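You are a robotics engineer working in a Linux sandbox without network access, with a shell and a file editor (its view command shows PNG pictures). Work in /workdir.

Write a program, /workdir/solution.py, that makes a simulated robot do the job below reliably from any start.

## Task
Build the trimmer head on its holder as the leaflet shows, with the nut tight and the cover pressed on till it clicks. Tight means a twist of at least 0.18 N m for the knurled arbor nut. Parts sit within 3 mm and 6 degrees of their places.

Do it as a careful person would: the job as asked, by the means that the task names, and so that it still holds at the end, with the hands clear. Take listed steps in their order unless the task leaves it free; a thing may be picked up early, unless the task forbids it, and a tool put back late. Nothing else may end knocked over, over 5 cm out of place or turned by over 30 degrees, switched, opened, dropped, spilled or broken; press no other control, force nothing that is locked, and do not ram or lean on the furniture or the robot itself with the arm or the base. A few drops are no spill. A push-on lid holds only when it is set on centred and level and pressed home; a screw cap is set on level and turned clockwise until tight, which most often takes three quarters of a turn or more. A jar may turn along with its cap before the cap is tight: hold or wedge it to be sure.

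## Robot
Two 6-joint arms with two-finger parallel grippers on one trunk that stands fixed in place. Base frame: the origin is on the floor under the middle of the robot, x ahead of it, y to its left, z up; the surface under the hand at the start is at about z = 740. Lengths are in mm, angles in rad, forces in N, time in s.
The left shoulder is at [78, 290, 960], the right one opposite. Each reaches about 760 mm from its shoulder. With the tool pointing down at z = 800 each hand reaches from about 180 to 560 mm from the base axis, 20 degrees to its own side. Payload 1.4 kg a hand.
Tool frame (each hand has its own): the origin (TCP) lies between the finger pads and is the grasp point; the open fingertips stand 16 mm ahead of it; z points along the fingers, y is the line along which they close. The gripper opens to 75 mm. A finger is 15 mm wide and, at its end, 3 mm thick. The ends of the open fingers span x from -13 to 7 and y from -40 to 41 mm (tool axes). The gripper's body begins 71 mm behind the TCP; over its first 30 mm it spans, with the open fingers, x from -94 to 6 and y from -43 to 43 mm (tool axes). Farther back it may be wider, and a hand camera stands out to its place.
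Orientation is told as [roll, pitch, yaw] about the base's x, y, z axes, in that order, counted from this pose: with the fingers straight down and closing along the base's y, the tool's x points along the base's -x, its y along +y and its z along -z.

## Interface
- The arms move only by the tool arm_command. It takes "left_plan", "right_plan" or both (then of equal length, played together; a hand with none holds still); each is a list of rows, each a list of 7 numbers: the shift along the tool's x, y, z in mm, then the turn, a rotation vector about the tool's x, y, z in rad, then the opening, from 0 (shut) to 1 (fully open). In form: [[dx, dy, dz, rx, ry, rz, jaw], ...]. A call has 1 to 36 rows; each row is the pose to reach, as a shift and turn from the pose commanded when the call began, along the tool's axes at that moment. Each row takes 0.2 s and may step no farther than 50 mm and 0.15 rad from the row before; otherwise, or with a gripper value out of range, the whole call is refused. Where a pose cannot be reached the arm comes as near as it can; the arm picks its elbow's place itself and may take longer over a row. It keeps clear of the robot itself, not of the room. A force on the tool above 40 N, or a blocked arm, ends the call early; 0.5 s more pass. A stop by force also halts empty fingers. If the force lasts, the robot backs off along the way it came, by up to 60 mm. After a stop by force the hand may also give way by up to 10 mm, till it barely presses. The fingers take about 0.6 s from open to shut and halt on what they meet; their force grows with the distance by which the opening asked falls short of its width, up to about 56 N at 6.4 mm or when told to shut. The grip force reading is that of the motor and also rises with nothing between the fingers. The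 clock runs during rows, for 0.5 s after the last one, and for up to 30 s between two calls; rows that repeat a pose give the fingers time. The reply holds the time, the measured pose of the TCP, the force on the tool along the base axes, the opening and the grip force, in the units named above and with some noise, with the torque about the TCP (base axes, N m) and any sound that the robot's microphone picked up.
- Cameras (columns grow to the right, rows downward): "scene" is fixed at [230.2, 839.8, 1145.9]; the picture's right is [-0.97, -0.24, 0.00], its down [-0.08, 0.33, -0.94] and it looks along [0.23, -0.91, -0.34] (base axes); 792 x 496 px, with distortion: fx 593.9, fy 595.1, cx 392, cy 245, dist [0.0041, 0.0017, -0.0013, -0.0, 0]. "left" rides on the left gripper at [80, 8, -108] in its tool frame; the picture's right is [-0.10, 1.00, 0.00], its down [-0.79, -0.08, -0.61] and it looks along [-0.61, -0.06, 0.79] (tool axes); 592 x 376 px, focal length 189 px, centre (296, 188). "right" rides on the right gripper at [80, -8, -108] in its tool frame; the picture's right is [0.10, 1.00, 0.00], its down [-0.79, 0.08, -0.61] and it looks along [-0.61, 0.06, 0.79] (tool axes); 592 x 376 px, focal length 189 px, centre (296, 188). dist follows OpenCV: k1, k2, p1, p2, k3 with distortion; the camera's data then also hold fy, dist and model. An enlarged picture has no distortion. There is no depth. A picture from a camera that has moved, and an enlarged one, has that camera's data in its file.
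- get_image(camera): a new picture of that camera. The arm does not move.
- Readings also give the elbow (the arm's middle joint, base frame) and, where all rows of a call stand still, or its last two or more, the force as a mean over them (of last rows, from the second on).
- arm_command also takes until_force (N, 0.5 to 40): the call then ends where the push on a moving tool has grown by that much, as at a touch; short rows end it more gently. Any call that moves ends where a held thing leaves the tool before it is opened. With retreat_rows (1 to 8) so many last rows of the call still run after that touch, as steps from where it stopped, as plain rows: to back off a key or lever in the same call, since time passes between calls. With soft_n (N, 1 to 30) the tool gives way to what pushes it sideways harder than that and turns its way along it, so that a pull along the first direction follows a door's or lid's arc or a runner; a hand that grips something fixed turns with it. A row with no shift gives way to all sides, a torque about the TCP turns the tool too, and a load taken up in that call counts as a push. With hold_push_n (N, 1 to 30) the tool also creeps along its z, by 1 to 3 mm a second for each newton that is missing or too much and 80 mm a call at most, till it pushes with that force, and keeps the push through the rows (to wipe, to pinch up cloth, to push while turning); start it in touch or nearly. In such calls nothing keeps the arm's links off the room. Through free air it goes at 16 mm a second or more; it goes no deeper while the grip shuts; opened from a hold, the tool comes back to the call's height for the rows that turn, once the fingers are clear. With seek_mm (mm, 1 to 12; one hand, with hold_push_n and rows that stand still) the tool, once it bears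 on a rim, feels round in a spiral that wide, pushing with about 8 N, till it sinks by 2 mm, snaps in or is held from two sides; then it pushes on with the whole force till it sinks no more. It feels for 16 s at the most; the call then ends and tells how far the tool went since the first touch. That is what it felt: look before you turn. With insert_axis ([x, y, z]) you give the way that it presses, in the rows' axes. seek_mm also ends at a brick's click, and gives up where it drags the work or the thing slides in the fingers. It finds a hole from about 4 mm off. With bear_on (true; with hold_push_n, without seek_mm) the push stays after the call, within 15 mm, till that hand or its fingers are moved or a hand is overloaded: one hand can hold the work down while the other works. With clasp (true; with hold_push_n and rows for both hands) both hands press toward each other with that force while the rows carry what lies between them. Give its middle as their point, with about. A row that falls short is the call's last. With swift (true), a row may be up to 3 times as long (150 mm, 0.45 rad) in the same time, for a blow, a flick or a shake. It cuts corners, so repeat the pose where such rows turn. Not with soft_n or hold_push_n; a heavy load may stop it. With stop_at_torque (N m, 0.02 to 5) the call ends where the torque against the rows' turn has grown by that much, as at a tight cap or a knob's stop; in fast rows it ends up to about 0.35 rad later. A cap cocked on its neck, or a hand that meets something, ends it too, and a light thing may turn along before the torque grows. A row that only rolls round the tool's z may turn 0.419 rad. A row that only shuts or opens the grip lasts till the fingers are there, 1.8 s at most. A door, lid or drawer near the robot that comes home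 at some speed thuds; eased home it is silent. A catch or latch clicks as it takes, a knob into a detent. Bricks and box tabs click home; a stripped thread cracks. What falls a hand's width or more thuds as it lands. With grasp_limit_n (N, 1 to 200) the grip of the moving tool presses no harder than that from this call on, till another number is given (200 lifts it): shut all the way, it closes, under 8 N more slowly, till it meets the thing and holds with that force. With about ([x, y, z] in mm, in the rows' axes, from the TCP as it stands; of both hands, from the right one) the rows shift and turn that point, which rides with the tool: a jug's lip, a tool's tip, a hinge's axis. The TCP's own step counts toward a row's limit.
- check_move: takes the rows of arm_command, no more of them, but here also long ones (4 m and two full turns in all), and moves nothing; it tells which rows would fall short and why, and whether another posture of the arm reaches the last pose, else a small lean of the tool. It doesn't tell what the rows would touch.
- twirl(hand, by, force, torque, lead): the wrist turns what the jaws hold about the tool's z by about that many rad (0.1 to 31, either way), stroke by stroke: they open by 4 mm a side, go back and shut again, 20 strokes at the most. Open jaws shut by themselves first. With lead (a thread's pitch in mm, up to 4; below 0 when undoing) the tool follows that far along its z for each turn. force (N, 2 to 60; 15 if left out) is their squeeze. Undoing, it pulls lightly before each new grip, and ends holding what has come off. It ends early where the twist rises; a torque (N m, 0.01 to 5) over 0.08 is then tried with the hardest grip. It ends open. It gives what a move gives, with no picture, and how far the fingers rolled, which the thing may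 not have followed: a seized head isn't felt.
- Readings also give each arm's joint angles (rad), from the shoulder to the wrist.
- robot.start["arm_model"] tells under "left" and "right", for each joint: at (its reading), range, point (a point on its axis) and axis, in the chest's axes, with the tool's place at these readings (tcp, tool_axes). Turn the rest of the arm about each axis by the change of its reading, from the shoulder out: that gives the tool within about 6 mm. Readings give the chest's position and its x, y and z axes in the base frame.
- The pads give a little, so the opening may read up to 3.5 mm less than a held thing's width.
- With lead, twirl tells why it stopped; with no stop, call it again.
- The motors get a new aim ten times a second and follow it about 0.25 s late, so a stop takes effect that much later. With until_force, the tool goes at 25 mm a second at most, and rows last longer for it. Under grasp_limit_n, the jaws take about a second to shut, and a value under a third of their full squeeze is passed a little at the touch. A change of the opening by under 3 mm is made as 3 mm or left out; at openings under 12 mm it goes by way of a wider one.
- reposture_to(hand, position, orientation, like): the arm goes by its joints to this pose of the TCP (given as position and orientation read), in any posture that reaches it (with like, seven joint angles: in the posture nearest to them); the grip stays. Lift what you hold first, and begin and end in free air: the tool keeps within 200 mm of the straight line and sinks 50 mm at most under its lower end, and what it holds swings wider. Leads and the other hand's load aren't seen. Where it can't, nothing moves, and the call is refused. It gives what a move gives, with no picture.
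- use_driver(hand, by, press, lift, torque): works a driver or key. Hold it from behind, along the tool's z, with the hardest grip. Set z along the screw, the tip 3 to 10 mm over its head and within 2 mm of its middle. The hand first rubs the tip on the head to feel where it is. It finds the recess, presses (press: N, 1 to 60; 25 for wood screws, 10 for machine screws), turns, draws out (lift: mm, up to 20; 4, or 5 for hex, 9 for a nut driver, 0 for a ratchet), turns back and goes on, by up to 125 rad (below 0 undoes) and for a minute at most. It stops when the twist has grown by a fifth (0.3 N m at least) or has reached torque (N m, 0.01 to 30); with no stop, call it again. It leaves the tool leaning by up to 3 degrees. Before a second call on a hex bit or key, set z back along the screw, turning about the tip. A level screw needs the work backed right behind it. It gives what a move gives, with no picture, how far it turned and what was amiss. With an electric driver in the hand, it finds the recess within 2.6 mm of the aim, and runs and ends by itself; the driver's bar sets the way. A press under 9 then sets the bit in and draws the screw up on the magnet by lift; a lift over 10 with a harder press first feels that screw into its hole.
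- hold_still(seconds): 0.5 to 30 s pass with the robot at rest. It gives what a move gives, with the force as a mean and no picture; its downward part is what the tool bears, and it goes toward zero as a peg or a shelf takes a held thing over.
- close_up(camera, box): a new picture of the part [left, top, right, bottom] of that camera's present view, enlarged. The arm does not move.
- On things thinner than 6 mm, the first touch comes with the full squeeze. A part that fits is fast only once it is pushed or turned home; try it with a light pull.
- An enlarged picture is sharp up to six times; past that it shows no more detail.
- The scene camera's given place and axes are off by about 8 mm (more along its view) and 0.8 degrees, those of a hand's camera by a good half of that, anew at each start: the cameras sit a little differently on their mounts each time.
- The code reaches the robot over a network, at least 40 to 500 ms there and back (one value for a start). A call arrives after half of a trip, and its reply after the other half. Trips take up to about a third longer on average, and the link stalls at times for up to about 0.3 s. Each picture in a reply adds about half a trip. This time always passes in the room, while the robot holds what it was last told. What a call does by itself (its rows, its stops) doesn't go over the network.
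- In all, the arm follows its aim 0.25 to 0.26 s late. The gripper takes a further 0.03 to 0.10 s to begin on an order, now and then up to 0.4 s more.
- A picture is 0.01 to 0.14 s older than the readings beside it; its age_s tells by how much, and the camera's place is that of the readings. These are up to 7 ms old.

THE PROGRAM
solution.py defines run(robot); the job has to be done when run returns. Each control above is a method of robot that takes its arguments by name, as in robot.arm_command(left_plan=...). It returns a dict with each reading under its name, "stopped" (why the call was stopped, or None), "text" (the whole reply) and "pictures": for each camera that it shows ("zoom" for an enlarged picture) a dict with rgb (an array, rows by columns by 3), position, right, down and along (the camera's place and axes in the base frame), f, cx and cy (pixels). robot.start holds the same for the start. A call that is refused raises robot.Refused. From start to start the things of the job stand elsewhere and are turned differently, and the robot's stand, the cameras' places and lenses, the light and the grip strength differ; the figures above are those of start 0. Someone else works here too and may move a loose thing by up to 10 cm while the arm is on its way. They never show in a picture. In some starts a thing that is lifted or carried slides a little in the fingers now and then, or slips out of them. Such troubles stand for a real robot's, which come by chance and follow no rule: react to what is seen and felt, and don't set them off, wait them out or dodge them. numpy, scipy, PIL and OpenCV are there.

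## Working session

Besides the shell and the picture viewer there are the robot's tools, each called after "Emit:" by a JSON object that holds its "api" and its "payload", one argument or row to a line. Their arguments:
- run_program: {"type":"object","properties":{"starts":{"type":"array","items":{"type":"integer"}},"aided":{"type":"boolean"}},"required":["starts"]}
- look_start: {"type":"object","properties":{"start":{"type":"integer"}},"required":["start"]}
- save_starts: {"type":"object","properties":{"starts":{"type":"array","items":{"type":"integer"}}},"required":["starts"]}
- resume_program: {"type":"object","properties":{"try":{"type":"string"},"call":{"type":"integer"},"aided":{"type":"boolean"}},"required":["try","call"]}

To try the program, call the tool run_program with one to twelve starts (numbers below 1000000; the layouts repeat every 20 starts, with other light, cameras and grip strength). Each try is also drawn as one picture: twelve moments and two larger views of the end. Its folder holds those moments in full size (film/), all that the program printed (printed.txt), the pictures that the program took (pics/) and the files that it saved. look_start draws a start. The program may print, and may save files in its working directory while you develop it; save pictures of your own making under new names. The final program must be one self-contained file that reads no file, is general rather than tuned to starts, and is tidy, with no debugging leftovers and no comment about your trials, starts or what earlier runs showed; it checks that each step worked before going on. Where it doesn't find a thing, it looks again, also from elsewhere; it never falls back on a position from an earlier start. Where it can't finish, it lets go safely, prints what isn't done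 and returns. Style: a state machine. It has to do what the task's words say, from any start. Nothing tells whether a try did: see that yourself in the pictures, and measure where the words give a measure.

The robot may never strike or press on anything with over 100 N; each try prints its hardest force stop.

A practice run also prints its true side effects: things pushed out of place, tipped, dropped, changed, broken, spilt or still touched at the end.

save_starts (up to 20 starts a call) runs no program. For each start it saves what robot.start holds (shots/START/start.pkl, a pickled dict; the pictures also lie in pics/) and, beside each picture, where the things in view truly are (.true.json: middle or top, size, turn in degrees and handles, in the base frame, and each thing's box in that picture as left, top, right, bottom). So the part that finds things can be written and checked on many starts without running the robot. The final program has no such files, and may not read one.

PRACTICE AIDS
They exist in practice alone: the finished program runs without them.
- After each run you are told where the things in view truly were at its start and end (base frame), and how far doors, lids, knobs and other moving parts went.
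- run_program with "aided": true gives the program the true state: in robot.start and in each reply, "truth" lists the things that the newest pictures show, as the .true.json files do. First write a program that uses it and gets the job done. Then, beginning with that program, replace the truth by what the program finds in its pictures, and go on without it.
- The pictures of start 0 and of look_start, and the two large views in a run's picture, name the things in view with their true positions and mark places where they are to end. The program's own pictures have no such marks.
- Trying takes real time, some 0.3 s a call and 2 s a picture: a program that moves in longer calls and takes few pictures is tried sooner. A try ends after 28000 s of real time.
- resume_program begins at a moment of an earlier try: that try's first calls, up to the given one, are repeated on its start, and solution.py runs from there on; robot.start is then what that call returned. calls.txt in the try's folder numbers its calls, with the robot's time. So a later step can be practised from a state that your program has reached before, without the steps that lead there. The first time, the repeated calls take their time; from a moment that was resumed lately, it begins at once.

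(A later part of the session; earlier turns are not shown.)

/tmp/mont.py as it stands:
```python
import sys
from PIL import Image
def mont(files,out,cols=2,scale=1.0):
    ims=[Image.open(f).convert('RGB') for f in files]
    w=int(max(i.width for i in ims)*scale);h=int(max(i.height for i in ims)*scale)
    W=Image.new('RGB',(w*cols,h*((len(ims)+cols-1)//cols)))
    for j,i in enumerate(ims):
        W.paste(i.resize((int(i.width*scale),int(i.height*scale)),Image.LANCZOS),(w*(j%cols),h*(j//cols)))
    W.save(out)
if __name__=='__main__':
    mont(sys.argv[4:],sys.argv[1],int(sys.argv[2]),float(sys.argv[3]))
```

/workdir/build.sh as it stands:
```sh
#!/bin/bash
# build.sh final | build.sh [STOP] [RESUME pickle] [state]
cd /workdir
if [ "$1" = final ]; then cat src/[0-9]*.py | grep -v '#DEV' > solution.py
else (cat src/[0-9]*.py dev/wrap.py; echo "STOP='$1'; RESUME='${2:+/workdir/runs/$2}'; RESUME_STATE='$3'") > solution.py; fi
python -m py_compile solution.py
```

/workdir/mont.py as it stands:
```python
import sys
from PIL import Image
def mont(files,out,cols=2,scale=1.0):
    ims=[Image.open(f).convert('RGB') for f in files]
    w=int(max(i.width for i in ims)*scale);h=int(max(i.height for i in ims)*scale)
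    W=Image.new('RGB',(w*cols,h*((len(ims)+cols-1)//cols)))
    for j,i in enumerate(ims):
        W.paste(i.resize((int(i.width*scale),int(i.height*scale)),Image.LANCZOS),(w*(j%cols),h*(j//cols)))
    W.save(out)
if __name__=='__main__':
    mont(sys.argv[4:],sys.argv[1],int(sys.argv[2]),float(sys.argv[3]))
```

```bash
cd /workdir && cat src/60_bench.py; cat src/30_parts.py
```

```text
# ---------------------------------------------------------------- what is where

SEEN = 0.15           # least support for a thing to count as seen in a picture
PLAIN = 0.38          # the support that leaves no doubt
LYING = (25, 25, 0.15, 0.1, 0.1, 10)


def are_plain(pairs, supports):
    """Whether those of the (view, thing) pairs that were measured show well on the whole."""
    return sum(supports[pair] - PLAIN for pair in pairs if pair in supports) >= 0


class Part(Node):
    """A thing of the job; its parent is the bench, a hand or the holder, and None while it is not found."""

    def __init__(self, kind):
        super().__init__(np.eye(4), None, kind.shape)
        self.kind = kind
        self.refuted = []       # places at which the scene's camera is no longer believed to see it

    @property
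    def place(self):
        return self.pose[:3, 3]

    @property
    def points(self):
        return apply(self.pose, self.shape.vertices)

    def lose(self, place):
        """It has turned out not to be at this place."""
        self.refuted.append(place)
        self.parent = None


class Workplace:
    """The cameras, the arms and the things, and the ways to see where they are."""

    def __init__(self, robot):
        self.robot, self.belief = robot, Belief()
        picture = robot.start["pictures"]["scene"]
        self.scene = Camera("scene", picture, camera_pose(picture))
        self.bench = Node(shift(z=BENCH_Z))
        self.belief.assume(self.scene, (7, 7, 16, 0.8, 0.8, 0.8))
        self.belief.assume(self.bench, (0, 0, 1.5, 0.1, 0.1, 0))
        self.arms = {side: Arm(robot, side, self.belief) for side in SIDE}
        self.holder = Part(HOLDER)
        self.parts = [Part(kind) for kind in (CUP, HOUSING, NUT, EYELET, EYELET, SPRING, SPOOL, COVER)]
        for part in [self.holder] + self.parts:
            self.belief.assume(part, LYING)
        self.blank = self.belief.remember()

    def known(self):
        return [part for part in [self.holder] + self.parts if part.parent]

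    def blockers(self):
        return self.known() + [node for arm in self.arms.values() for node in arm.fingers + [arm.body]]

    def attach(self, part, parent, pose, spread):
        part.parent, part.local = parent, inv(parent.pose) @ pose
        self.belief.assume(part, spread)

    def match(self, pairs):
        """Fit the outlines of (view, thing) pairs, roughly first where in doubt; gives their supports."""
        for view, thing in pairs:
            doubt = self.doubt(view.node, thing)
            if doubt > 3:
                reach = min(3 * doubt, 70)
                grain = max(reach / 35, 0.6)
                score, pose = scan(view, thing, reach, others=self.blockers(), grain=grain, level=False)[0]
                if score > 0.05:
                    self.belief.observe(view, thing, pose)
        return self.belief.fit(pairs, self.blockers(), widest=6)

    def match_best(self, pairs, keys, node, spread):
        """Match the pairs, and again from other guesses at the node's error while the key pairs show poorly."""
        before, fits = self.belief.remember(), []
        for guess in range(12):
            self.belief.recall(before)
            self.belief.loosen(node, spread * (guess > 0))
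            with self.belief.jolted(node, 1 if guess > 1 else 0):
                supports = dict(zip(pairs, self.match(pairs)))
            score = sum(support * (3 if pair in keys else 1) for pair, support in supports.items())
            fits.append((score * (0.9 if guess else 1), supports, self.belief.remember()))
            if are_plain(keys, supports):
                break
        _, supports, best = max(fits, key=lambda fit: fit[0])
        self.belief.recall(best)
        DEV.trials = "%d/%d" % (np.argmax([fit[0] for fit in fits]), len(fits))  #DEV
        return supports

    def measure(self, pairs, *guessing):
        """Refine the belief with those (view, thing) pairs that show; gives each pair's support."""
        pairs = [(view, thing) for view, thing in pairs if view and len(view.outline(thing, self.blockers())[0]) > 9]
        supports, before = {}, self.belief.remember()
        while pairs:
            supports.update(self.match_best(pairs, *guessing))
            if min(supports[pair] for pair in pairs) >= SEEN:
                break
            pairs = [pair for pair in pairs if supports[pair] >= SEEN]
            self.belief.recall(before)
        DEV.measured(self, supports, DEV.trials)  #DEV
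        return supports

    def look(self, arm, marks, part=None, fingers=False, astray=None):
        """Measure fixed things and a part with the hand's camera and the scene's.

        Where they show poorly the hand's pose is put in doubt and, given the spread by which it may be astray, the
        part's. Gives the best support of a fixed thing in the hand's picture, and that of the part in any picture."""
        things = marks + [part] * bool(part)
        points = np.concatenate([thing.points for thing in things])
        tips = apply(arm.pose, [(0, y, z) for y in (-arm.gap / 2, arm.gap / 2) for z in (-20, 16)])
        views = [arm.camera.frame_in(self.robot, points, 12 + self.doubt(arm.camera, things[0]))]
        if marks and part and part.kind.radius < 20:
            views.append(arm.camera.frame_in(self.robot, np.r_[part.points, part.points - 15 * UP], 10))
        views.append(self.scene.frame_in(self.robot, np.r_[tips, points], 12))
        anchors, hand = list(product(views[:1], marks)), list(product(views[-1:], arm.fingers * fingers))
        pairs, own = list(product(views, things)) + hand, list(product(views, [part]))
        supports = self.measure(pairs, anchors or hand, arm.hand, np.full(6, 0.5))
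        if astray is not None and not are_plain(own, supports):
            supports = self.measure(pairs, own, part, astray)
        return [max((supports.get(pair, 0) for pair in group), default=1) for group in (anchors, own)]

    def doubt(self, camera, thing):
        """The spread, in mm, of where the thing shows to the camera."""
        return self.belief.doubt(camera.whole, thing) / camera.whole.scale(thing)

    def sight_fingers(self, arm):
        """Learn how the hand's camera sits, from the fingers."""
        points = np.concatenate([apply(finger.pose, FINGER.vertices[:16]) for finger in arm.fingers])
        view = arm.camera.frame_in(self.robot, points, 15)
        supports = self.belief.fit([(view, finger) for finger in arm.fingers], arm.fingers)
        DEV.measured(self, {(view, f): s for f, s in zip(arm.fingers, supports)})  #DEV
        return min(supports)

    # ------------------------------------------------------------ searching

    def pictures_of(self, camera, spots, zoom):
        """Enlarged pictures that together show all of these spots that the camera can see."""
        pixels, depth = camera.whole.project(spots)
        pixels = pixels[camera.whole.within(pixels) & (depth > 30)]
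        pixels = pixels[pixels[:, 1] < (camera.whole.size[1] if camera is self.scene else camera.whole.centre[1])]
        views, half = [], 0.42 * camera.whole.size / zoom
        while len(pixels):
            near = pixels[pixels[:, 0] <= pixels[:, 0].min() + 2 * half[0]]
            near = near[near[:, 1] <= near[:, 1].min() + 2 * half[1]]
            middle = (near.min(0) + near.max(0)) / 2
            views.append(camera.box(self.robot, middle, zoom))
            pixels = pixels[np.any(np.abs(pixels - middle) > half + 0.01, axis=1)]
        return views

    def stands_free(self, view, kind, pose):
        """Whether a part could stand here: apart from the other things, not behind one, with bench around it."""
        eye, middle = view.node.pose[:3, 3], apply(pose, [kind.shape.middle])
        if any(np.linalg.norm(other.place - pose[:3, 3]) < min(kind.radius, 55) + min(other.kind.radius, 55) - 3
               for other in self.known() if other.parent is self.bench):
            return False
        if kind.radius > 20:
            return True
        if any(other.shape.hides(apply(inv(other.pose), eye), apply(inv(other.pose), middle))[0]
               for other in self.blockers()):
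            return False
        angles, radius = np.arange(16) * np.pi / 8, 24 * view.scale(Node(pose, shape=kind.shape))
        ring = view.project(middle)[0] + np.c_[np.cos(angles), np.sin(angles)] * radius
        bench = view.bench_colour()
        return bench is None or np.sum(np.abs(view.colours(ring) / bench - 1).max(1) < 0.26) >= 7

    def candidates(self, views, kind, spots):
        """Poses at which the views seem to show this kind of part, the likeliest first."""
        yaws = np.arange(-4, 5) * 8 * DEG if kind is HOLDER else kind.yaws(np.pi / 6) if kind.keyed else [0.0]
        found = []
        for spot in spots:
            view = min(views, key=lambda v: np.abs(v.project(spot)[0] / v.size - 0.5).max())
            pixel, depth = view.project(spot)
            if not view.within(pixel, -20):
                continue
            cells = [(0, 0)] if depth > 500 else oblong(15, 15)
            for x, y in cells:
                ghost = Node(frame(spot + (x, y, 0)), shape=kind.shape)
                score, pose = scan(view, ghost, 30 / len(cells) ** 0.5, yaws, self.blockers(), grain=1.5)[0]
                if score > 0.04 and view.tinted(kind, pose) > kind.share and self.stands_free(view, kind, pose):
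                    found.append((score, pose))
        DEV.log("candidates", kind.name, views[0].node.name, [(round(s, 2), p[:2, 3].round().tolist()) for s, p in sorted(found, key=lambda e: -e[0])[:5]])  #DEV
        return distinct(found, lambda one, other: np.linalg.norm((one - other)[:2, 3]) > 15)

    def fit_around(self, part, view, pose, reach, grain):
        """Put the part in the belief where, near this pose, it best explains the view; gives its support there."""
        kind, part.parent = part.kind, None
        yaws = np.arange(-9, 9) * kind.notch if kind is HOLDER else kind.yaws(kind.notch)
        found = scan(view, Node(pose, shape=kind.shape), reach, yaws, self.blockers(), grain)
        offset = (found[0][1] - pose)[:3, 3]
        if np.abs(offset).max() > 0.75 * reach:
            ghost = Node(frame(offset) @ pose, shape=kind.shape)
            found = scan(view, ghost, min(reach, 10), yaws, self.blockers(), grain)
        guesses = distinct(found, lambda a, b: abs(wrap(heading(a) - heading(b), kind.period)) > 1.5 * kind.notch)
        before, fits = self.belief.remember(), []
        for guess in guesses[:1 if kind is HOLDER else 6]:
            self.belief.recall(before)
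            self.attach(part, self.bench, guess, LYING)
            self.belief.observe(view, part, guess)
            support = self.belief.fit([(view, part)], self.blockers(), widest=max(kind.radius / 10, 2.5))[0]
            fits.append((support > kind.clear, evidence(view, part, self.blockers()), support, self.belief.remember()))
            DEV.log("    guess", kind.name, "yaw %.0f support %.2f evidence %.1f tint %.2f" % (heading(part.pose) / DEG, support, fits[-1][1], view.tinted(kind, part.pose)), part.place)  #DEV
        *_, support, best = max(fits, key=lambda fit: fit[:2])
        self.belief.recall(best)
        return support

    def confirm(self, part, camera, pose, reach=6.0):
        """Take a close picture of where the part may lie, and put it there in the belief if it shows."""
        kind, part.parent = part.kind, None
        view = camera.frame_in(self.robot, apply(pose, kind.shape.vertices), reach + 8)
        if not view:
            return False
        before = self.belief.remember()
        support = self.fit_around(part, view, pose, reach, np.clip(reach * kind.radius / 500, 0.7, 1.4))
        if kind is HOUSING and support > SEEN:
            support = self.fit_around(part, view, part.pose, 1.4, 0.7)
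        in_sight = len(view.outline(part, self.blockers())[0]) > len(view.outline(part)[0]) / 3
        if in_sight and support > kind.clear and view.tinted(kind, part.pose) > kind.share:
            DEV.measured(self, {(view, part): 1}, "confirmed")  #DEV
            return True
        self.belief.recall(before)
        return False

    def search(self, parts, camera, spots):
        """Look for these parts around the spots, the big ones first; one that does not show stays as it was."""
        views = self.pictures_of(camera, spots, 2.0)
        for part in sorted(parts, key=lambda p: -p.kind.radius * p.kind.height) if views else []:
            before, part.parent = part.parent, None
            near = spots if part is not self.holder else spots[np.abs(spots[:, 1]) < 200]
            poses = [pose for pose in self.candidates(views, part.kind, near) if camera is not self.scene
                     or all(np.linalg.norm(pose[:3, 3] - place) > 20 for place in part.refuted)]
            if not any(self.confirm(part, camera, pose) for pose in poses[:3]):
                part.parent = before

    # ------------------------------------------------------------ keeping clear

    def obstacles(self, without=None):
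        """Upright cylinders (x, y, radius, top) around the things on the bench and the holder."""
        rows = [(*part.place[:2], part.kind.radius + 1, part.points[:, 2].max())
                for part in self.known() if part not in (without, self.holder) and not isinstance(part.parent, Hand)]
        if self.holder.parent:
            posts = [(0, 0, 27, 69), (0, 0, 43, 24), (0, 0, 66, 6), (45, 0, 19, 50), (75, 0, 19, 56), (105, 0, 19, 56)]
            posts += [(x, y, *size) for x, y in oblong(44, 54) for size in ((7, 13), (16, 6))]
            rows += [(*apply(self.holder.pose, (x, y, 0))[:2], radius, BENCH_Z + top) for x, y, radius, top in posts]
        return np.array(rows).reshape(-1, 4)


def hand_spheres(gap):
    """Balls (x, y, z, radius) in the tool's frame that cover the low parts of a hand."""
    finger = [(2, 2, 13, 4), (-5, 2, 13, 4), (2, 3, 0, 5), (-16, 3, 0, 5), (0, 6, -18, 8), (-32, 6, -18, 8),
              (-4, 13, -45, 13), (-45, 13, -42, 13), (-85, 13, -53, 13)]
    balls = [(x, side * (y + gap / 2), z, r) for x, y, z, r in finger for side in (1, -1)]
    balls += [(-4, y, -71, 14) for y in (-32, 0, 32)] + [(87, 0, -118, 22), (50, 0, -120, 12), (15, 0, -120, 12)]
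    return np.array(balls, float)


def clearance(pose, balls, obstacles):
    """The least distance, in mm, from the balls at this pose of the tool to the obstacles."""
    centres = apply(pose, balls[:, :3])[:, None]
    aside = np.linalg.norm(centres[..., :2] - obstacles[:, :2], axis=2) - obstacles[:, 2]
    return float(np.min(np.maximum(aside, centres[..., 2] - obstacles[:, 3]) - balls[:, 3:], initial=100))


# ---------------------------------------------------------------- the things (origin: middle of the foot)


def holder_shape():
    solids = [
        bevelled(55, 65, 0, 6, 1.5, crease=70),
        bevelled(28, 32, 5, 24, 3.5, crease=70),
        lathe([(26, 24), (26, 32), (22, 35), (22, 48)], crease=30),
        bevelled(6.6, 9.6, 46, 55, 1.3, crease=70),
        lathe([(4.1, 55), (4.1, 69)], 16),
        placed(prism(oblong(5.6, 28.1), 0, 0.2), shift(-28, 0, 14.8) @ turn(y=-90 * DEG)),
        placed(lathe([(17, 10), (17, 80), (14, 80), (14, 118)], 12, crease=None), shift(z=22) @ turn(y=82 * DEG)),
    ]
    for x, y in oblong(44, 54):
        solids += [placed(lathe([(6.9, 6), (6.9, 7)], 16), shift(x, y)),
                   placed(lathe([(5.2, 7), (5.2, 13)], 6), shift(x, y))]
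    return Shape(solids)


def housing_shape():
    hole = oblong(10, 7, 2)
    rim = 22 * hole / np.linalg.norm(hole, axis=1, keepdims=True)
    points, faces, _ = loft([np.c_[ring, np.full(8, z)] for ring, z in ((rim, 4), (hole, 4), (hole, 0), (rim, 0))])
    floor = [(points, faces[:48], 60), lathe([(47.7, 0), (47.7, 4), (14, 4), (14, 0)], closed=True, crease=None)]
    section = np.array([(45, 0, 0), (45, 0, 38), (48, 0, 38), (48, 0, 0)])
    wall = loft([section @ rot((0, 0, a)).T for a in np.linspace(20 * DEG, 160 * DEG, 13)])
    ear = np.array([(6.4, 16), (17.4, 16), (17.4, 38), (7.4, 38), (6.4, 36)])
    outward = frame((42.5, 0, 0), [[0, 0, 1], [1, 0, 0], [0, 1, 0]])
    half = [wall] + [placed(prism(outline, 0, 5, crease=50), outward)
                     for outline in (ear, ear[::-1] * [-1, 1], oblong(17.4, 6.5) + [0, 9.5])]
    return Shape(floor + half + [placed(solid, turn(z=np.pi)) for solid in half])


def eyelet_shape():
    sideways = frame((0, 0, 10.6), [[0, 0, 1], [1, 0, 0], [0, 1, 0]])
    levels = ((0.4, -1), (0, 0), (0.4, 1))
    flange = loft([np.c_[oblong(10 - inset, 10.6 - inset), np.full(4, x)] for inset, x in levels], crease=58)
    bore = placed(lathe([(2.65, -5.2), (2.65, 5.2)], 12), sideways)
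    return Shape([bevelled(2.9, 5.9, 0, 21.2, 0.6, crease=30), bore]
                 + [placed(flange, shift(x) @ sideways) for x in (-3.92, 3.92)])


def spring_shape():
    wire = np.array([(9.6 + 1.15 * np.sin(a), 0, 1.1 + 1.15 * np.cos(a)) for a in np.arange(6) * np.pi / 3])
    return Shape([loft([apply(upright(UP * 4.36 * np.clip(turns - 0.5, 0, 5), 2 * np.pi * turns), wire)
                        for turns in np.linspace(0, 6, 85)], crease=179)])


def finger_shape():
    """The finger on the tool's +y side, its tip's inner face at y = 0, with its share of the gripper's body."""
    levels = ((-27, 6, -46.6, 2, 14.5), (-10, 6, -30.7, 0.85, 7.5), (14.5, 6, -8, -0.1, 3.3), (16, 5.5, -5.3, -0.1, 3))
    rings = [np.array([(far, inner, z), (near, inner, z), (near - 1, outer, z), (far, outer - 0.7, z)])
             for z, near, far, inner, outer in levels]
    points, faces, _ = loft(rings)
    root = [np.array([(far, 3, z), (6, 3, z), (6, 25, z), (far, 25, z)]) for z, far in ((-62, -96), (-45, -84))]
    return Shape([(points, np.r_[faces[:-4], faces[-3::2]], 179), loft(root + rings[:1], crease=None)])


def body_shape():
    return Shape([placed(prism(oblong(51, 43), -82, -60, crease=None), shift(-44)),
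                  placed(lathe([(30, -200), (30, -82)], 8, crease=None), shift(-44))])


def is_purple(red, green, blue):
    return green < 0.75 * np.minimum(red, blue)


def is_warm(red, green, blue):
    return blue < 0.5 * red


def is_plain(red, green, blue):
    return (blue > 0.55 * red) & (green > 0.8 * np.minimum(red, blue))


@dataclass(frozen=True)
class Kind:
    """What is known of a part beforehand; heights are in mm."""

    name: str
    shape: Shape
    radius: float
    height: float
    tint: object            # test that the part's colour passes
    share: float = 0.6      # how much of its picture has that colour, at least
    clear: float = 0.25     # the support that tells it from other things
    period: float = 0       # the turn after which it looks the same; 0 if it is round
    notch: float = 0        # how finely its turn has to be searched
    grip_height: float = 0  # where the fingertips take it
    grip_width: float = 0
    grip_aside: float = 0   # distance of the grip from the part's axis
    squeeze: float = 20     # N
    hover: float = 6        # how far over the entry it is lined up
    play: float = 0.6       # how closely it has to be lined up
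    entry: float = 0        # height of its foot on the holder when it first meets what guides it
    seat: float = 0         # height of its foot on the holder when it is home

    @property
    def keyed(self):
        """Whether it only fits two ways round."""
        return self.period == np.pi

    def yaws(self, step):
        """The turns at which it has to be tried in a search."""
        return np.arange(0, self.period, step) if self.period else [0.0]


HOLDER = Kind("holder", holder_shape(), 85, 69, is_plain, period=2 * np.pi, notch=1.5 * DEG)
CUP = Kind("guard cup", Shape([lathe([(28, 0), (28, 13), (12, 13), (12, 10), (25, 10), (25, 0)], closed=True)]),
           28, 13, is_plain, grip_height=9.5, grip_width=56, entry=48, seat=38)
HOUSING = Kind("spool housing", housing_shape(), 48, 38, is_purple, share=0.4, period=np.pi, notch=3 * DEG,
               grip_height=24, grip_width=4, grip_aside=46.3, squeeze=30, entry=55, seat=51)
NUT = Kind("arbor nut", Shape([lathe([(13.65, 0), (13.65, 16), (7.85, 16), (7.85, 21.5), (6.75, 23)], 24, crease=45)]),
           13.65, 23, is_warm, share=0.4, grip_height=11.5, grip_width=27.3, entry=69, seat=55)
EYELET = Kind("line eyelet", eyelet_shape(), 11, 21, is_plain, clear=0.26, period=np.pi, notch=7.5 * DEG,
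              grip_height=12.5, grip_width=10, squeeze=30, entry=89, seat=67)
SPRING = Kind("spool spring", spring_shape(), 10.7, 24, is_plain, clear=0.2, period=2 * np.pi, notch=22.5 * DEG,
              grip_height=16, grip_width=21.3, squeeze=12, entry=78, seat=71)
SPOOL = Kind("wound spool", Shape([lathe([(38.5, 0), (38.5, 3), (34.7, 3), (34.7, 23), (38.5, 23), (38.5, 26),
                                          (20, 26), (20, 54), (17, 60)], crease=45)]),
             38.5, 60, is_warm, share=0.05, grip_height=44, grip_width=40, hover=11, play=1, entry=89, seat=59.5)
COVER = Kind("spool cover", Shape([lathe([(54.5, 0), (54.5, 10), (27, 10), (27, 21), (21, 21), (21, 7), (50, 7),
                                          (50, 0)], closed=True)]),
             54.5, 21, is_plain, grip_height=19, grip_width=54, squeeze=30, hover=14, play=1.2, entry=107, seat=82)
FINGER, BODY = finger_shape(), body_shape()
```

```bash
cd /workdir && cp -r src src_038 && ./build.sh && tail -3 solution.py && df -h . | tail -1 && du -sh runs
```

```text
    pickle.dump(DEV.rec, open('track.pkl', 'wb'))
    DEV.log('cpu %.0f' % (time.process_time() - t0), [(p.kind.name.split()[-1], p.place.round(1).tolist(), round(heading(p.pose) / DEG)) for p in job.world.known()])
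STOP=''; RESUME=''; RESUME_STATE=''
/dev/vda        252G  6.3G   75G   8% /
4.9G	runs
```

Emit:
{"api": "run_program", "payload": {
  "starts": [301,303,306,308,309,310,311,314,315,316,318,319]
}}

```text
start 301: the program ran to its end; ended at 1508 s after 621 calls; force stops 0; side effects: none; picture: runs/038_start301/film.png
truly, at the start (base frame, mm): guard cup middle [358.0, 84.0, 746.0], turned -53.0 degrees; spool housing middle [411.0, 304.0, 759.0], turned -51.0 degrees; line eyelet middle [471.0, 197.0, 751.0], turned -100.0 degrees; line eyelet middle [584.0, 145.0, 751.0], turned -64.0 degrees; spool spring middle [421.0, -19.0, 752.0], turned -71.0 degrees; wound spool middle [466.0, -265.0, 771.0], turned -100.0 degrees; knurled arbor nut middle [440.0, -165.0, 751.0], turned -115.0 degrees; spool cover middle [673.0, -280.0, 750.0], turned -126.0 degrees
truly, at the end (base frame, mm): guard cup middle [550.0, 0.0, 784.0], turned -87.0 degrees; spool housing middle [550.0, 0.0, 810.0], turned -88.0 degrees; line eyelet middle [551.0, -45.0, 818.0], turned -88.0 degrees; line eyelet middle [548.0, 45.0, 818.0], turned -88.0 degrees; spool spring middle [549.0, 0.0, 823.0], turned -52.0 degrees; wound spool middle [550.0, 0.0, 831.0], turned -78.0 degrees; knurled arbor nut middle [550.0, 0.0, 806.0], turned -91.0 degrees; spool cover middle [550.0, 0.0, 833.0], turned -103.0 degrees
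setback: the left hand does not see the holder
setback: the guard cup is not where it was seen
setback: stopped in row 4 (right hand): the held thing left the tool; the commanded pose is now the measured one
setback: stopped in row 1 (right hand): the held thing left the tool; the commanded pose is now the measured one
the trimmer head is built

start 303: the program ran to its end; ended at 1128 s after 524 calls; force stops 0; side effects: none; picture: runs/038_start303/film.png
truly, at the start (base frame, mm): guard cup middle [376.0, 86.0, 746.0], turned -98.0 degrees; spool housing middle [492.0, 307.0, 759.0], turned -92.0 degrees; line eyelet middle [481.0, 178.0, 751.0], turned -99.0 degrees; line eyelet middle [589.0, 141.0, 751.0], turned -68.0 degrees; spool spring middle [451.0, -39.0, 752.0], turned -123.0 degrees; wound spool middle [465.0, -288.0, 771.0], turned -110.0 degrees; knurled arbor nut middle [391.0, -112.0, 751.0], turned -121.0 degrees; spool cover middle [613.0, -312.0, 750.0], turned -62.0 degrees
truly, at the end (base frame, mm): guard cup middle [550.0, 0.0, 784.0], turned -117.0 degrees; spool housing middle [550.0, 0.0, 810.0], turned -88.0 degrees; line eyelet middle [551.0, -45.0, 818.0], turned -88.0 degrees; line eyelet middle [549.0, 45.0, 818.0], turned -88.0 degrees; spool spring middle [549.0, 0.0, 823.0], turned -113.0 degrees; wound spool middle [549.0, -1.0, 831.0], turned -74.0 degrees; knurled arbor nut middle [550.0, 0.0, 806.0], turned -133.0 degrees; spool cover middle [550.0, 0.0, 833.0], turned -12.0 degrees
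setback: the spool cover is not where it was seen
the trimmer head is built

start 306: the program ran to its end; ended at 1301 s after 527 calls; force stops 0; side effects: none; picture: runs/038_start306/film.png
truly, at the start (base frame, mm): guard cup middle [358.0, 92.0, 746.0], turned -68.0 degrees; spool housing middle [486.0, 329.0, 759.0], turned -114.0 degrees; line eyelet middle [582.0, 209.0, 751.0], turned -63.0 degrees; line eyelet middle [449.0, 121.0, 751.0], turned -56.0 degrees; spool spring middle [437.0, -14.0, 752.0], turned -90.0 degrees; wound spool middle [414.0, -276.0, 771.0], turned -84.0 degrees; knurled arbor nut middle [333.0, -24.0, 751.0], turned -130.0 degrees; spool cover middle [648.0, -232.0, 750.0], turned -116.0 degrees
truly, at the end (base frame, mm): guard cup middle [549.0, 0.0, 784.0], turned -75.0 degrees; spool housing middle [550.0, 0.0, 810.0], turned -88.0 degrees; line eyelet middle [548.0, 45.0, 818.0], turned -88.0 degrees; line eyelet middle [551.0, -45.0, 818.0], turned -88.0 degrees; spool spring middle [549.0, 0.0, 823.0], turned -75.0 degrees; wound spool middle [550.0, 0.0, 831.0], turned -61.0 degrees; knurled arbor nut middle [550.0, 0.0, 806.0], turned -127.0 degrees; spool cover middle [550.0, 0.0, 833.0], turned -93.0 degrees
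the trimmer head is built

start 308: the program ran to its end; ended at 1217 s after 522 calls; force stops 0; side effects: none; picture: runs/038_start308/film.png
truly, at the start (base frame, mm): guard cup middle [347.0, 98.0, 746.0], turned -118.0 degrees; spool housing middle [401.0, 288.0, 759.0], turned -73.0 degrees; line eyelet middle [463.0, 178.0, 751.0], turned -112.0 degrees; line eyelet middle [531.0, 168.0, 751.0], turned -112.0 degrees; spool spring middle [454.0, -80.0, 752.0], turned -59.0 degrees; wound spool middle [437.0, -281.0, 771.0], turned -110.0 degrees; knurled arbor nut middle [394.0, -84.0, 751.0], turned -99.0 degrees; spool cover middle [602.0, -321.0, 750.0], turned -120.0 degrees
truly, at the end (base frame, mm): guard cup middle [550.0, -1.0, 784.0], turned -142.0 degrees; spool housing middle [550.0, 0.0, 810.0], turned -88.0 degrees; line eyelet middle [552.0, -45.0, 818.0], turned -88.0 degrees; line eyelet middle [548.0, 45.0, 818.0], turned -88.0 degrees; spool spring middle [550.0, 0.0, 823.0], turned -64.0 degrees; wound spool middle [550.0, 0.0, 831.0], turned -73.0 degrees; knurled arbor nut middle [550.0, 0.0, 806.0], turned -67.0 degrees; spool cover middle [550.0, 0.0, 833.0], turned -82.0 degrees
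the trimmer head is built

start 309: the program ran to its end; ended at 1251 s after 593 calls; force stops 0; side effects: none; picture: runs/038_start309/film.png
truly, at the start (base frame, mm): guard cup middle [470.0, 178.0, 746.0], turned -118.0 degrees; spool housing middle [562.0, 314.0, 759.0], turned -98.0 degrees; line eyelet middle [617.0, 176.0, 751.0], turned -69.0 degrees; line eyelet middle [426.0, 53.0, 751.0], turned -128.0 degrees; spool spring middle [545.0, -142.0, 752.0], turned -115.0 degrees; wound spool middle [423.0, -240.0, 771.0], turned -77.0 degrees; knurled arbor nut middle [456.0, -14.0, 751.0], turned -107.0 degrees; spool cover middle [562.0, -239.0, 750.0], turned -92.0 degrees
truly, at the end (base frame, mm): guard cup middle [550.0, 1.0, 784.0], turned -137.0 degrees; spool housing middle [550.0, 0.0, 810.0], turned -88.0 degrees; line eyelet middle [549.0, 44.0, 818.0], turned -88.0 degrees; line eyelet middle [552.0, -45.0, 818.0], turned -87.0 degrees; spool spring middle [549.0, 0.0, 823.0], turned -91.0 degrees; wound spool middle [550.0, -1.0, 831.0], turned -48.0 degrees; knurled arbor nut middle [550.0, 0.0, 806.0], turned -86.0 degrees; spool cover middle [550.0, 0.0, 833.0], turned -73.0 degrees
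setback: stopped in row 5 (right hand): the held thing left the tool; the commanded pose is now the measured one
the trimmer head is built

start 310: the program ran to its end; ended at 1204 s after 564 calls; force stops 0; side effects: none; picture: runs/038_start310/film.png
truly, at the start (base frame, mm): guard cup middle [343.0, 104.0, 746.0], turned -116.0 degrees; spool housing middle [380.0, 270.0, 759.0], turned -67.0 degrees; line eyelet middle [516.0, 155.0, 751.0], turned -61.0 degrees; line eyelet middle [463.0, 14.0, 751.0], turned -114.0 degrees; spool spring middle [527.0, -124.0, 752.0], turned -104.0 degrees; wound spool middle [446.0, -289.0, 771.0], turned -113.0 degrees; knurled arbor nut middle [444.0, -150.0, 751.0], turned -63.0 degrees; spool cover middle [584.0, -290.0, 750.0], turned -85.0 degrees
truly, at the end (base frame, mm): guard cup middle [550.0, 0.0, 784.0], turned -153.0 degrees; spool housing middle [550.0, 0.0, 810.0], turned -90.0 degrees; line eyelet middle [550.0, -45.0, 818.0], turned -91.0 degrees; spool spring middle [550.0, 0.0, 823.0], turned -73.0 degrees; wound spool middle [550.0, 0.0, 831.0], turned -84.0 degrees; knurled arbor nut middle [550.0, 0.0, 806.0], turned -39.0 degrees; spool cover middle [550.0, 0.0, 833.0], turned -50.0 degrees
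the trimmer head is built

start 311: the program ran to its end; ended at 1248 s after 569 calls; force stops 0; side effects: none; picture: runs/038_start311/film.png
truly, at the start (base frame, mm): guard cup middle [372.0, 78.0, 746.0], turned -73.0 degrees; spool housing middle [441.0, 199.0, 759.0], turned -42.0 degrees; line eyelet middle [457.0, 96.0, 751.0], turned -101.0 degrees; line eyelet middle [560.0, 163.0, 751.0], turned -76.0 degrees; spool spring middle [598.0, -172.0, 752.0], turned -117.0 degrees; wound spool middle [441.0, -261.0, 771.0], turned -65.0 degrees; knurled arbor nut middle [342.0, -50.0, 751.0], turned -108.0 degrees; spool cover middle [704.0, -285.0, 750.0], turned -102.0 degrees
truly, at the end (base frame, mm): guard cup middle [551.0, 0.0, 784.0], turned -77.0 degrees; spool housing middle [550.0, 0.0, 810.0], turned -88.0 degrees; line eyelet middle [551.0, -46.0, 818.0], turned -88.0 degrees; line eyelet middle [548.0, 45.0, 818.0], turned -88.0 degrees; spool spring middle [549.0, -1.0, 823.0], turned -76.0 degrees; wound spool middle [550.0, 0.0, 831.0], turned -38.0 degrees; knurled arbor nut middle [550.0, 0.0, 806.0], turned -99.0 degrees; spool cover middle [550.0, 0.0, 833.0], turned -73.0 degrees
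setback: stopped in row 5 (right hand): the held thing left the tool; the commanded pose is now the measured one
the trimmer head is built

start 314: the program ran to its end; ended at 1207 s after 518 calls; force stops 0; side effects: none; picture: runs/038_start314/film.png
truly, at the start (base frame, mm): guard cup middle [435.0, 71.0, 746.0], turned -95.0 degrees; spool housing middle [512.0, 280.0, 759.0], turned -104.0 degrees; line eyelet middle [613.0, 104.0, 751.0], turned -54.0 degrees; line eyelet middle [453.0, 125.0, 751.0], turned -111.0 degrees; spool spring middle [474.0, -133.0, 752.0], turned -91.0 degrees; wound spool middle [452.0, -297.0, 771.0], turned -84.0 degrees; knurled arbor nut middle [408.0, -65.0, 751.0], turned -109.0 degrees; spool cover middle [661.0, -278.0, 750.0], turned -74.0 degrees
truly, at the end (base frame, mm): guard cup middle [551.0, 0.0, 784.0], turned -103.0 degrees; spool housing middle [550.0, 0.0, 810.0], turned -88.0 degrees; line eyelet middle [552.0, -45.0, 818.0], turned -88.0 degrees; spool spring middle [549.0, 0.0, 823.0], turned -92.0 degrees; wound spool middle [549.0, 0.0, 831.0], turned -54.0 degrees; knurled arbor nut middle [550.0, 0.0, 806.0], turned -102.0 degrees; spool cover middle [550.0, 0.0, 833.0], turned -44.0 degrees
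the trimmer head is built

start 315: the program ran to its end; ended at 1335 s after 617 calls; force stops 0; side effects: none; picture: runs/038_start315/film.png
truly, at the start (base frame, mm): guard cup middle [471.0, 155.0, 746.0], turned -63.0 degrees; spool housing middle [528.0, 281.0, 759.0], turned -49.0 degrees; line eyelet middle [633.0, 74.0, 751.0], turned -76.0 degrees; line eyelet middle [457.0, 47.0, 751.0], turned -124.0 degrees; spool spring middle [403.0, -60.0, 752.0], turned -52.0 degrees; wound spool middle [405.0, -249.0, 771.0], turned -52.0 degrees; knurled arbor nut middle [476.0, -124.0, 751.0], turned -87.0 degrees; spool cover middle [559.0, -286.0, 750.0], turned -78.0 degrees
truly, at the end (base frame, mm): guard cup middle [550.0, 0.0, 784.0], turned -99.0 degrees; spool housing middle [550.0, 0.0, 810.0], turned -88.0 degrees; line eyelet middle [549.0, 45.0, 818.0], turned -89.0 degrees; line eyelet middle [551.0, -46.0, 818.0], turned -88.0 degrees; spool spring middle [549.0, 0.0, 823.0], turned -50.0 degrees; wound spool middle [550.0, -1.0, 831.0], turned -24.0 degrees; spool cover middle [550.0, 0.0, 833.0], turned -46.0 degrees
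setback: a pose is out of reach
the trimmer head is built

start 316: the program ran to its end; ended at 1132 s after 508 calls; force stops 0; side effects: none; picture: runs/038_start316/film.png
truly, at the start (base frame, mm): guard cup middle [425.0, 69.0, 746.0], turned -124.0 degrees; spool housing middle [445.0, 237.0, 759.0], turned -84.0 degrees; line eyelet middle [566.0, 157.0, 751.0], turned -74.0 degrees; line eyelet middle [510.0, 121.0, 751.0], turned -60.0 degrees; spool spring middle [497.0, -144.0, 752.0], turned -120.0 degrees; wound spool middle [470.0, -282.0, 771.0], turned -74.0 degrees; knurled arbor nut middle [431.0, -60.0, 751.0], turned -126.0 degrees; spool cover middle [594.0, -339.0, 750.0], turned -97.0 degrees
truly, at the end (base frame, mm): guard cup middle [549.0, 0.0, 784.0], turned -137.0 degrees; spool housing middle [550.0, 0.0, 810.0], turned -88.0 degrees; line eyelet middle [548.0, 45.0, 818.0], turned -88.0 degrees; line eyelet middle [552.0, -46.0, 818.0], turned -88.0 degrees; spool spring middle [549.0, 0.0, 823.0], turned -97.0 degrees; wound spool middle [550.0, 0.0, 831.0], turned -44.0 degrees; knurled arbor nut middle [550.0, 0.0, 806.0], turned -123.0 degrees; spool cover middle [550.0, 0.0, 833.0], turned -66.0 degrees
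the trimmer head is built

start 318: the program ran to its end; ended at 1283 s after 523 calls; force stops 0; side effects: none; picture: runs/038_start318/film.png
truly, at the start (base frame, mm): guard cup middle [469.0, 146.0, 746.0], turned -119.0 degrees; spool housing middle [565.0, 352.0, 759.0], turned -113.0 degrees; line eyelet middle [464.0, 58.0, 751.0], turned -105.0 degrees; line eyelet middle [541.0, 125.0, 751.0], turned -68.0 degrees; spool spring middle [512.0, -176.0, 752.0], turned -118.0 degrees; wound spool middle [450.0, -296.0, 771.0], turned -108.0 degrees; knurled arbor nut middle [408.0, -97.0, 751.0], turned -70.0 degrees; spool cover middle [624.0, -329.0, 750.0], turned -110.0 degrees
truly, at the end (base frame, mm): guard cup middle [549.0, 0.0, 784.0], turned -106.0 degrees; spool housing middle [550.0, 0.0, 810.0], turned -91.0 degrees; line eyelet middle [551.0, 45.0, 818.0], turned -91.0 degrees; spool spring middle [549.0, 0.0, 823.0], turned -82.0 degrees; wound spool middle [549.0, 0.0, 831.0], turned -78.0 degrees; knurled arbor nut middle [550.0, 0.0, 806.0], turned -68.0 degrees; spool cover middle [550.0, 0.0, 833.0], turned -74.0 degrees
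the trimmer head is built

start 319: the program ran to its end; ended at 1230 s after 529 calls; force stops 0; side effects: none; picture: runs/038_start319/film.png
truly, at the start (base frame, mm): guard cup middle [396.0, 69.0, 746.0], turned -97.0 degrees; spool housing middle [390.0, 273.0, 759.0], turned -64.0 degrees; line eyelet middle [499.0, 136.0, 751.0], turned -57.0 degrees; line eyelet middle [428.0, 15.0, 751.0], turned -94.0 degrees; spool spring middle [613.0, -156.0, 752.0], turned -118.0 degrees; wound spool middle [411.0, -254.0, 771.0], turned -97.0 degrees; knurled arbor nut middle [365.0, -112.0, 751.0], turned -67.0 degrees; spool cover middle [552.0, -278.0, 750.0], turned -108.0 degrees
truly, at the end (base frame, mm): guard cup middle [549.0, 0.0, 784.0], turned -75.0 degrees; spool housing middle [550.0, 0.0, 810.0], turned -88.0 degrees; line eyelet middle [548.0, 45.0, 818.0], turned -88.0 degrees; line eyelet middle [551.0, -45.0, 818.0], turned -88.0 degrees; wound spool middle [550.0, 0.0, 831.0], turned -61.0 degrees; knurled arbor nut middle [550.0, 0.0, 806.0], turned -28.0 degrees; spool cover middle [550.0, 0.0, 833.0], turned -77.0 degrees
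the trimmer head is built
```

```bash
cd /workdir && cat dev/summ.py && python dev/summ.py 038
```

```text
import sys,re,glob,numpy as np
for d in sorted(glob.glob('/workdir/runs/%s_*'%sys.argv[1]),key=lambda d:int(d.split('start')[-1])):
    L=open(d+'/log.txt').read().splitlines(); parts=[]; state=''; winds=[]; tq=[]; last=None
    for l in L:
        m=re.match(r'\[(\d+) (\d+)s\] (.*)',l)
        if not m: continue
        t,x=int(m[2]),m[3]
        if x.startswith('=='):
            prev=state; state,name=x[3:].split(':')
            if not parts or (prev=='check' and state in('find','finish')) or prev=='calibrate': parts.append(dict(name=name[:4] if parts else 'cal',t=t,ev=''))
            parts[-1]['ev']+={'lift_off':'L','recover':'R','retake':'T'}.get(state,'')
        elif x.startswith('wiggled'): parts[-1]['ev']+='w'
        elif x.startswith('pressed'): parts[-1]['ev']+='p'
        elif x.startswith('watch') and state=='release': parts[-1]['ev']+='@'+x.split()[2]
        elif x.strip().startswith('wind'):
            v=[float(k) for k in re.findall(r'-?\d+\.\d*',x)]; winds.append(v[:3])
            if state=='tighten' and v[-1]<35: tq.append(v[-2])
    print(d.split('/')[-1][4:],' '.join('%s(%d)%s'%(p['name'],q['t']-p['t'],p['ev']) for p,q in zip(parts,parts[1:]+[dict(t=t)]) if p['name']))
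    if winds: print('    wind',np.min(winds,0),np.max(winds,0),'tq',tq[-5:])
    for l in L:
        if 'SETBACK' in l or 'Error' in l: print('    ',l[:130])
start301 cal(119) cup(111)R cup(368)RRR@38.0 hous(75)w@51.0 nut(426)w@55.1 eyel(67)w@66.9 eyel(51)w@67.2 spri(79)@71.3 spoo(76)@60.0 cove(126)ppp@82.0
    wind [-1.3 -5.9 -5.4] [4.7 2.8 1.9] tq [0.2, 0.3, 0.15, 0.37, 0.33]
     [28 119s] SETBACK the left hand does not see the holder
     [66 236s] SETBACK the guard cup is not where it was seen
     [98 345s] SETBACK stopped in row 4 (right hand): the held thing left the tool; the commanded pose is now the measured one
     [130 454s] SETBACK stopped in row 1 (right hand): the held thing left the tool; the commanded pose is now the measured one
start303 cal(124) cup(70)w@37.9 hous(78)w@51.0 nut(455)w@55.1 eyel(67)w@67.2 eyel(52)@67.1 spri(109)@71.0 spoo(75)w@59.6 cove(92)Rppp@82.0
    wind [-1.8 -3.2 -1.8] [5.8 2.4 2.8] tq [0.02, 0.23, 0.24, 0.51, 0.39]
     [462 1036s] SETBACK the spool cover is not where it was seen
start306 cal(130) cup(92)w@38.0 hous(87)w@51.0 nut(504)ww@55.2 eyel(109)w@67.1 eyel(71)@67.2 spri(115)@70.8 spoo(95)@59.6 cove(90)ppp@82.0
    wind [-1.3 -5.8 -6.1] [2.2 1.9 3.4] tq [0.09, 0.05, 0.31, 0.08, 0.38]
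start308 cal(122) cup(63)@38.0 hous(74)w@51.0 nut(560)ww@54.9 eyel(87)w@67.2 eyel(57)@67.0 spri(91)w@71.6 spoo(78)p@59.7 cove(78)ppp@82.0
    wind [-14.8  -5.4  -8.3] [5.9 3.4 6. ] tq [0.09, 0.35, 0.19, 0.1, 0.33]
start309 cal(120) cup(70)@38.0 hous(68)w@50.9 nut(460)wLww@55.2 eyel(98)ww@67.1 eyel(78)w@67.1 spri(183)Rww@71.7 spoo(81)@59.6 cove(86)wppp@82.0
    wind [-2.8 -4.2 -1.5] [6.3 3.6 3.4] tq [0.35, 0.26, 0.12, 0.34]
     [408 934s] SETBACK stopped in row 5 (right hand): the held thing left the tool; the commanded pose is now the measured one
start310 cal(122) cup(82)w@38.1 hous(70)w@51.0 nut(485)ww@55.3 eyel(152)wppppLwpp@67.0 eyel(61)w@67.0 spri(68)@71.8 spoo(72)w@59.7 cove(85)ppp@81.9
    wind [-3.1 -5.7 -2.4] [6.1 3.  3.8] tq [0.09, 0.43, 0.28, 0.14, 0.36]
start311 cal(120) cup(80)w@38.0 hous(98)@51.1 nut(559)Rww@55.2 eyel(69)@67.2 eyel(75)@67.3 spri(91)@71.1 spoo(64)@59.7 cove(86)ppp@82.0
    wind [-1.5 -3.2 -3.2] [5.7 5.4 6.3] tq [0.06, 0.36, 0.27, 0.13, 0.32]
     [148 330s] SETBACK stopped in row 5 (right hand): the held thing left the tool; the commanded pose is now the measured one
start314 cal(129) cup(90)w@38.0 hous(100)w@51.0 nut(448)w@55.0 eyel(76)w@67.2 eyel(62)w@67.2 spri(118)@71.8 spoo(88)w@59.8 cove(89)wppp@82.0
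    wind [-1.5 -6.  -5.3] [2.9 2.2 3.3] tq [0.3, 0.39, 0.28, 0.29, 0.37]
start315 cal(121) cup(140)wwLR@38.0 hous(55)@51.1 nut(546)ww@55.1 eyel(68)w@67.1 eyel(108)@67.1 spri(142)@71.7 spoo(74)w@59.7 cove(74)wwpp@82.0
    wind [-3.3 -3.4 -1.1] [6.2 3.8 5.4] tq [0.1, 0.3, 0.18, 0.15, 0.32]
     [71 190s] SETBACK a pose is out of reach
start316 cal(114) cup(68)@38.0 hous(78)@50.9 nut(474)w@55.1 eyel(60)w@67.1 eyel(85)@67.0 spri(81)w@72.1 spoo(76)w@59.7 cove(89)ppp@82.0
    wind [-4.4 -1.6 -3. ] [5.4 5.3 3.6] tq [0.19, 0.32, 0.22, 0.15, 0.4]
start318 cal(133) cup(77)w@38.1 hous(78)@51.0 nut(492)ww@54.9 eyel(124)w@67.1 eyel(82)w@67.1 spri(102)w@71.3 spoo(91)ww@59.6 cove(96)ppp@82.0
    wind [-2.4 -3.3 -4.4] [6.1 3.7 2.2] tq [0.26, 0.24, 0.11, 0.43, 0.33]
start319 cal(131) cup(70)@38.0 hous(85)ww@51.0 nut(466)ww@55.1 eyel(89)@67.1 eyel(86)w@67.0 spri(117)w@71.6 spoo(81)@59.7 cove(97)wppp@82.0
    wind [-0.6 -4.8 -3.7] [2.9 2.7 3. ] tq [0.08, 0.41, 0.31, 0.15, 0.43]
```

```bash
cd /workdir && grep -n -B14 -A12 "SETBACK a pose" runs/038_start315/log.txt | cut -c1-200; echo ------; grep -n -B14 -A2 "SETBACK the left hand" runs/038_start301/log.txt | cut -c1-220
```

```text
98-[62 171s]    settle 0 h 6.6 [-0.1   0.64] [-0.31 -6.59 -3.13 -5.57  0.16  1.11]
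99-[62 171s] == insert:cup
100-[63 174s] sunk h 47.9 0.8 [ 0.23 -0.26  0.42]
101-[64 180s] wiggled h 41.9 5.3 [-3.51  1.77 -0.1 ]
102-[65 182s] lower h 41.4 3.8 [ 1.33 -0.97  6.36]
103-[66 187s] wiggled h 41.3 4.2 [-0.5   0.07  2.27]
104-[68 187s]   v025 0/1 l:hold 50,cup 12 | s:hold 39,cup 8
105-[68 187s]   v026 1/2 l:hold 50,cup 55 | s:hold 40,cup 48
106-[68 187s] watch h 42.5 [-1.25  0.77] tilt 13.5 [-0.5   0.07  2.27]
107-[68 187s] == lift_off:cup
108-[71 190s]   v027 0/1 l:hold 50,cup 50 | s:hold 41,cup 54
109-[71 190s] watch h 52.0 [-2.94  1.79] tilt 13.0 [-1.05  0.59 -1.99]
110-[71 190s] == align:cup
111-[71 190s] 
112:[71 190s] SETBACK a pose is out of reach
113-[71 190s] == recover:cup
114-[74 192s]   v028 0/1 l:cup 47 | s:cup 56
115-[82 208s] == find:cup
116-[82 208s] == approach:cup
117-[82 208s] plan guard cup left [  1.7  -6.   31.    0.    0.  -30. ]
118-[85 214s]     guess guard cup yaw 1 support 0.49 evidence 116.8 tint 0.99 [472.05 160.18 744.75]
119-[85 214s]   v029 confirmed l:cup 100
120-[87 214s]   v030 0/1 l:cup 42 | s:cup 33,f 58,f 38
121-[87 214s] plan guard cup left [  0.3   6.   31.    0.    0.  -30. ]
122-[90 217s]   v031 0/1 l:cup 51 | s:cup 28,f 54
123-[90 217s] == take:cup
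124-[92 223s]    settle 1 h -0.4 [-0.95 -0.4 ] [-0.61  0.17 -1.22  1.66 -0.16  0.66]
------
49-[14 3s]     guess line eyelet yaw 117 support 0.43 evidence 72.3 tint 1.00 [600.05 142.04 740.  ]
50-[14 3s]     guess line eyelet yaw -83 support 0.16 evidence 20.2 tint 1.00 [601.05 136.78 740.01]
51-[14 3s]     guess line eyelet yaw 125 support 0.22 evidence 36.6 tint 1.00 [600.21 142.65 740.  ]
52-[14 3s]     guess line eyelet yaw 142 support 0.13 evidence 14.3 tint 1.00 [597.54 143.88 740.  ]
53-[14 3s]     guess line eyelet yaw -108 support 0.15 evidence 15.2 tint 1.00 [603.09 140.78 740.  ]
54-[14 3s]   v009 confirmed s:eyel 100
55-[14 3s] == calibrate:cup
56-[16 102s]   v010  r:f 73,f 56
57-[18 102s]   v011 0/1 r:hold 41 | s:hold 48,f 61,f 52
58-[20 106s]   v012  r:f 63,f 65
59-[22 106s]   v013 8/12 r:hold 36 | s:hold 47,f 56,f 49
60-[26 119s]   v014  l:f 13,f 51
61-[28 119s]   v015 0/12 l:hold 17 | s:hold 50,f 82
62-[28 119s] 
63:[28 119s] SETBACK the left hand does not see the holder
64-[28 119s] == recover:cup
65-[31 128s] == survey:cup
```

```bash
cd /workdir && python mont.py /tmp/m.png 2 0.8 runs/038_start301/v014.jpg runs/038_start301/v015.jpg && sed -n 120,150p runs/038_start301/log.txt | cut -c1-200
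```

```text
[47 213s]   v025  r:f 72,f 69
[49 213s]   v026 0/1 r:hold 41 | s:hold 47,f 63,f 58
[51 216s]   v027  r:f 65,f 64
[53 216s]   v028 0/1 r:hold 38 | s:hold 46,f 26,f 46
[57 227s]   v029  l:f 79,f 70
[59 227s]   v030 0/1 l:hold 53 | s:hold 49,f 80
[61 230s]   v031  l:f 78,f 74
[63 230s]   v032 0/1 l:hold 50 | s:hold 48,f 63,f 46
[63 230s] == find:cup
[63 230s] == approach:cup
[63 230s] plan guard cup left [  1.5 -36.   31.    0.    0.  -30. ]
[66 236s]     guess guard cup yaw 0 support 0.02 evidence -10.1 tint 1.00 [363.44  83.55 740.13]
[66 236s] 
[66 236s] SETBACK the guard cup is not where it was seen
[66 236s] == recover:cup
[71 244s] == find:cup
[74 244s] candidates wound spool scene [(0.38, [470.0, -266.0]), (0.07, [452.0, -304.0]), (0.05, [405.0, -225.0])]
[75 244s]     guess wound spool yaw 2 support 0.51 evidence 176.6 tint 0.21 [ 470.42 -264.43  739.99]
[75 244s]   v033 confirmed s:spoo 100
[75 244s] candidates spool housing scene [(0.2, [422.0, 306.0]), (0.18, [420.0, 306.0]), (0.14, [420.0, 300.0]), (0.12, [423.0, 300.0]), (0.09, [390.0, 222.0])]
[76 244s]     guess spool housing yaw 129 support 0.49 evidence 144.2 tint 0.95 [422.21 306.19 740.01]
[76 244s]     guess spool housing yaw 137 support 0.42 evidence 105.1 tint 0.94 [422.24 306.41 739.98]
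[76 244s]     guess spool housing yaw 128 support 0.49 evidence 144.7 tint 0.95 [422.25 306.22 740.01]
[76 244s]     guess spool housing yaw 147 support 0.41 evidence 104.1 tint 0.95 [422.44 306.43 739.95]
[76 244s]     guess spool housing yaw -59 support 0.39 evidence 99.7 tint 0.96 [422.14 306.26 740.01]
[76 244s]     guess spool housing yaw 161 support 0.43 evidence 92.9 tint 0.96 [422.01 306.26 740.  ]
[76 244s]     guess spool housing yaw 128 support 0.49 evidence 144.3 tint 0.95 [422.23 306.18 740.02]
[76 244s]     guess spool housing yaw -59 support 0.39 evidence 100.0 tint 0.96 [422.22 306.19 740.02]
[76 244s]     guess spool housing yaw -52 support 0.50 evidence 147.0 tint 0.95 [422.25 306.13 740.02]
[76 244s]     guess spool housing yaw 128 support 0.49 evidence 144.1 tint 0.95 [422.2  306.19 740.02]
[76 244s]     guess spool housing yaw 146 support 0.41 evidence 104.4 tint 0.95 [422.44 306.38 739.96]
```

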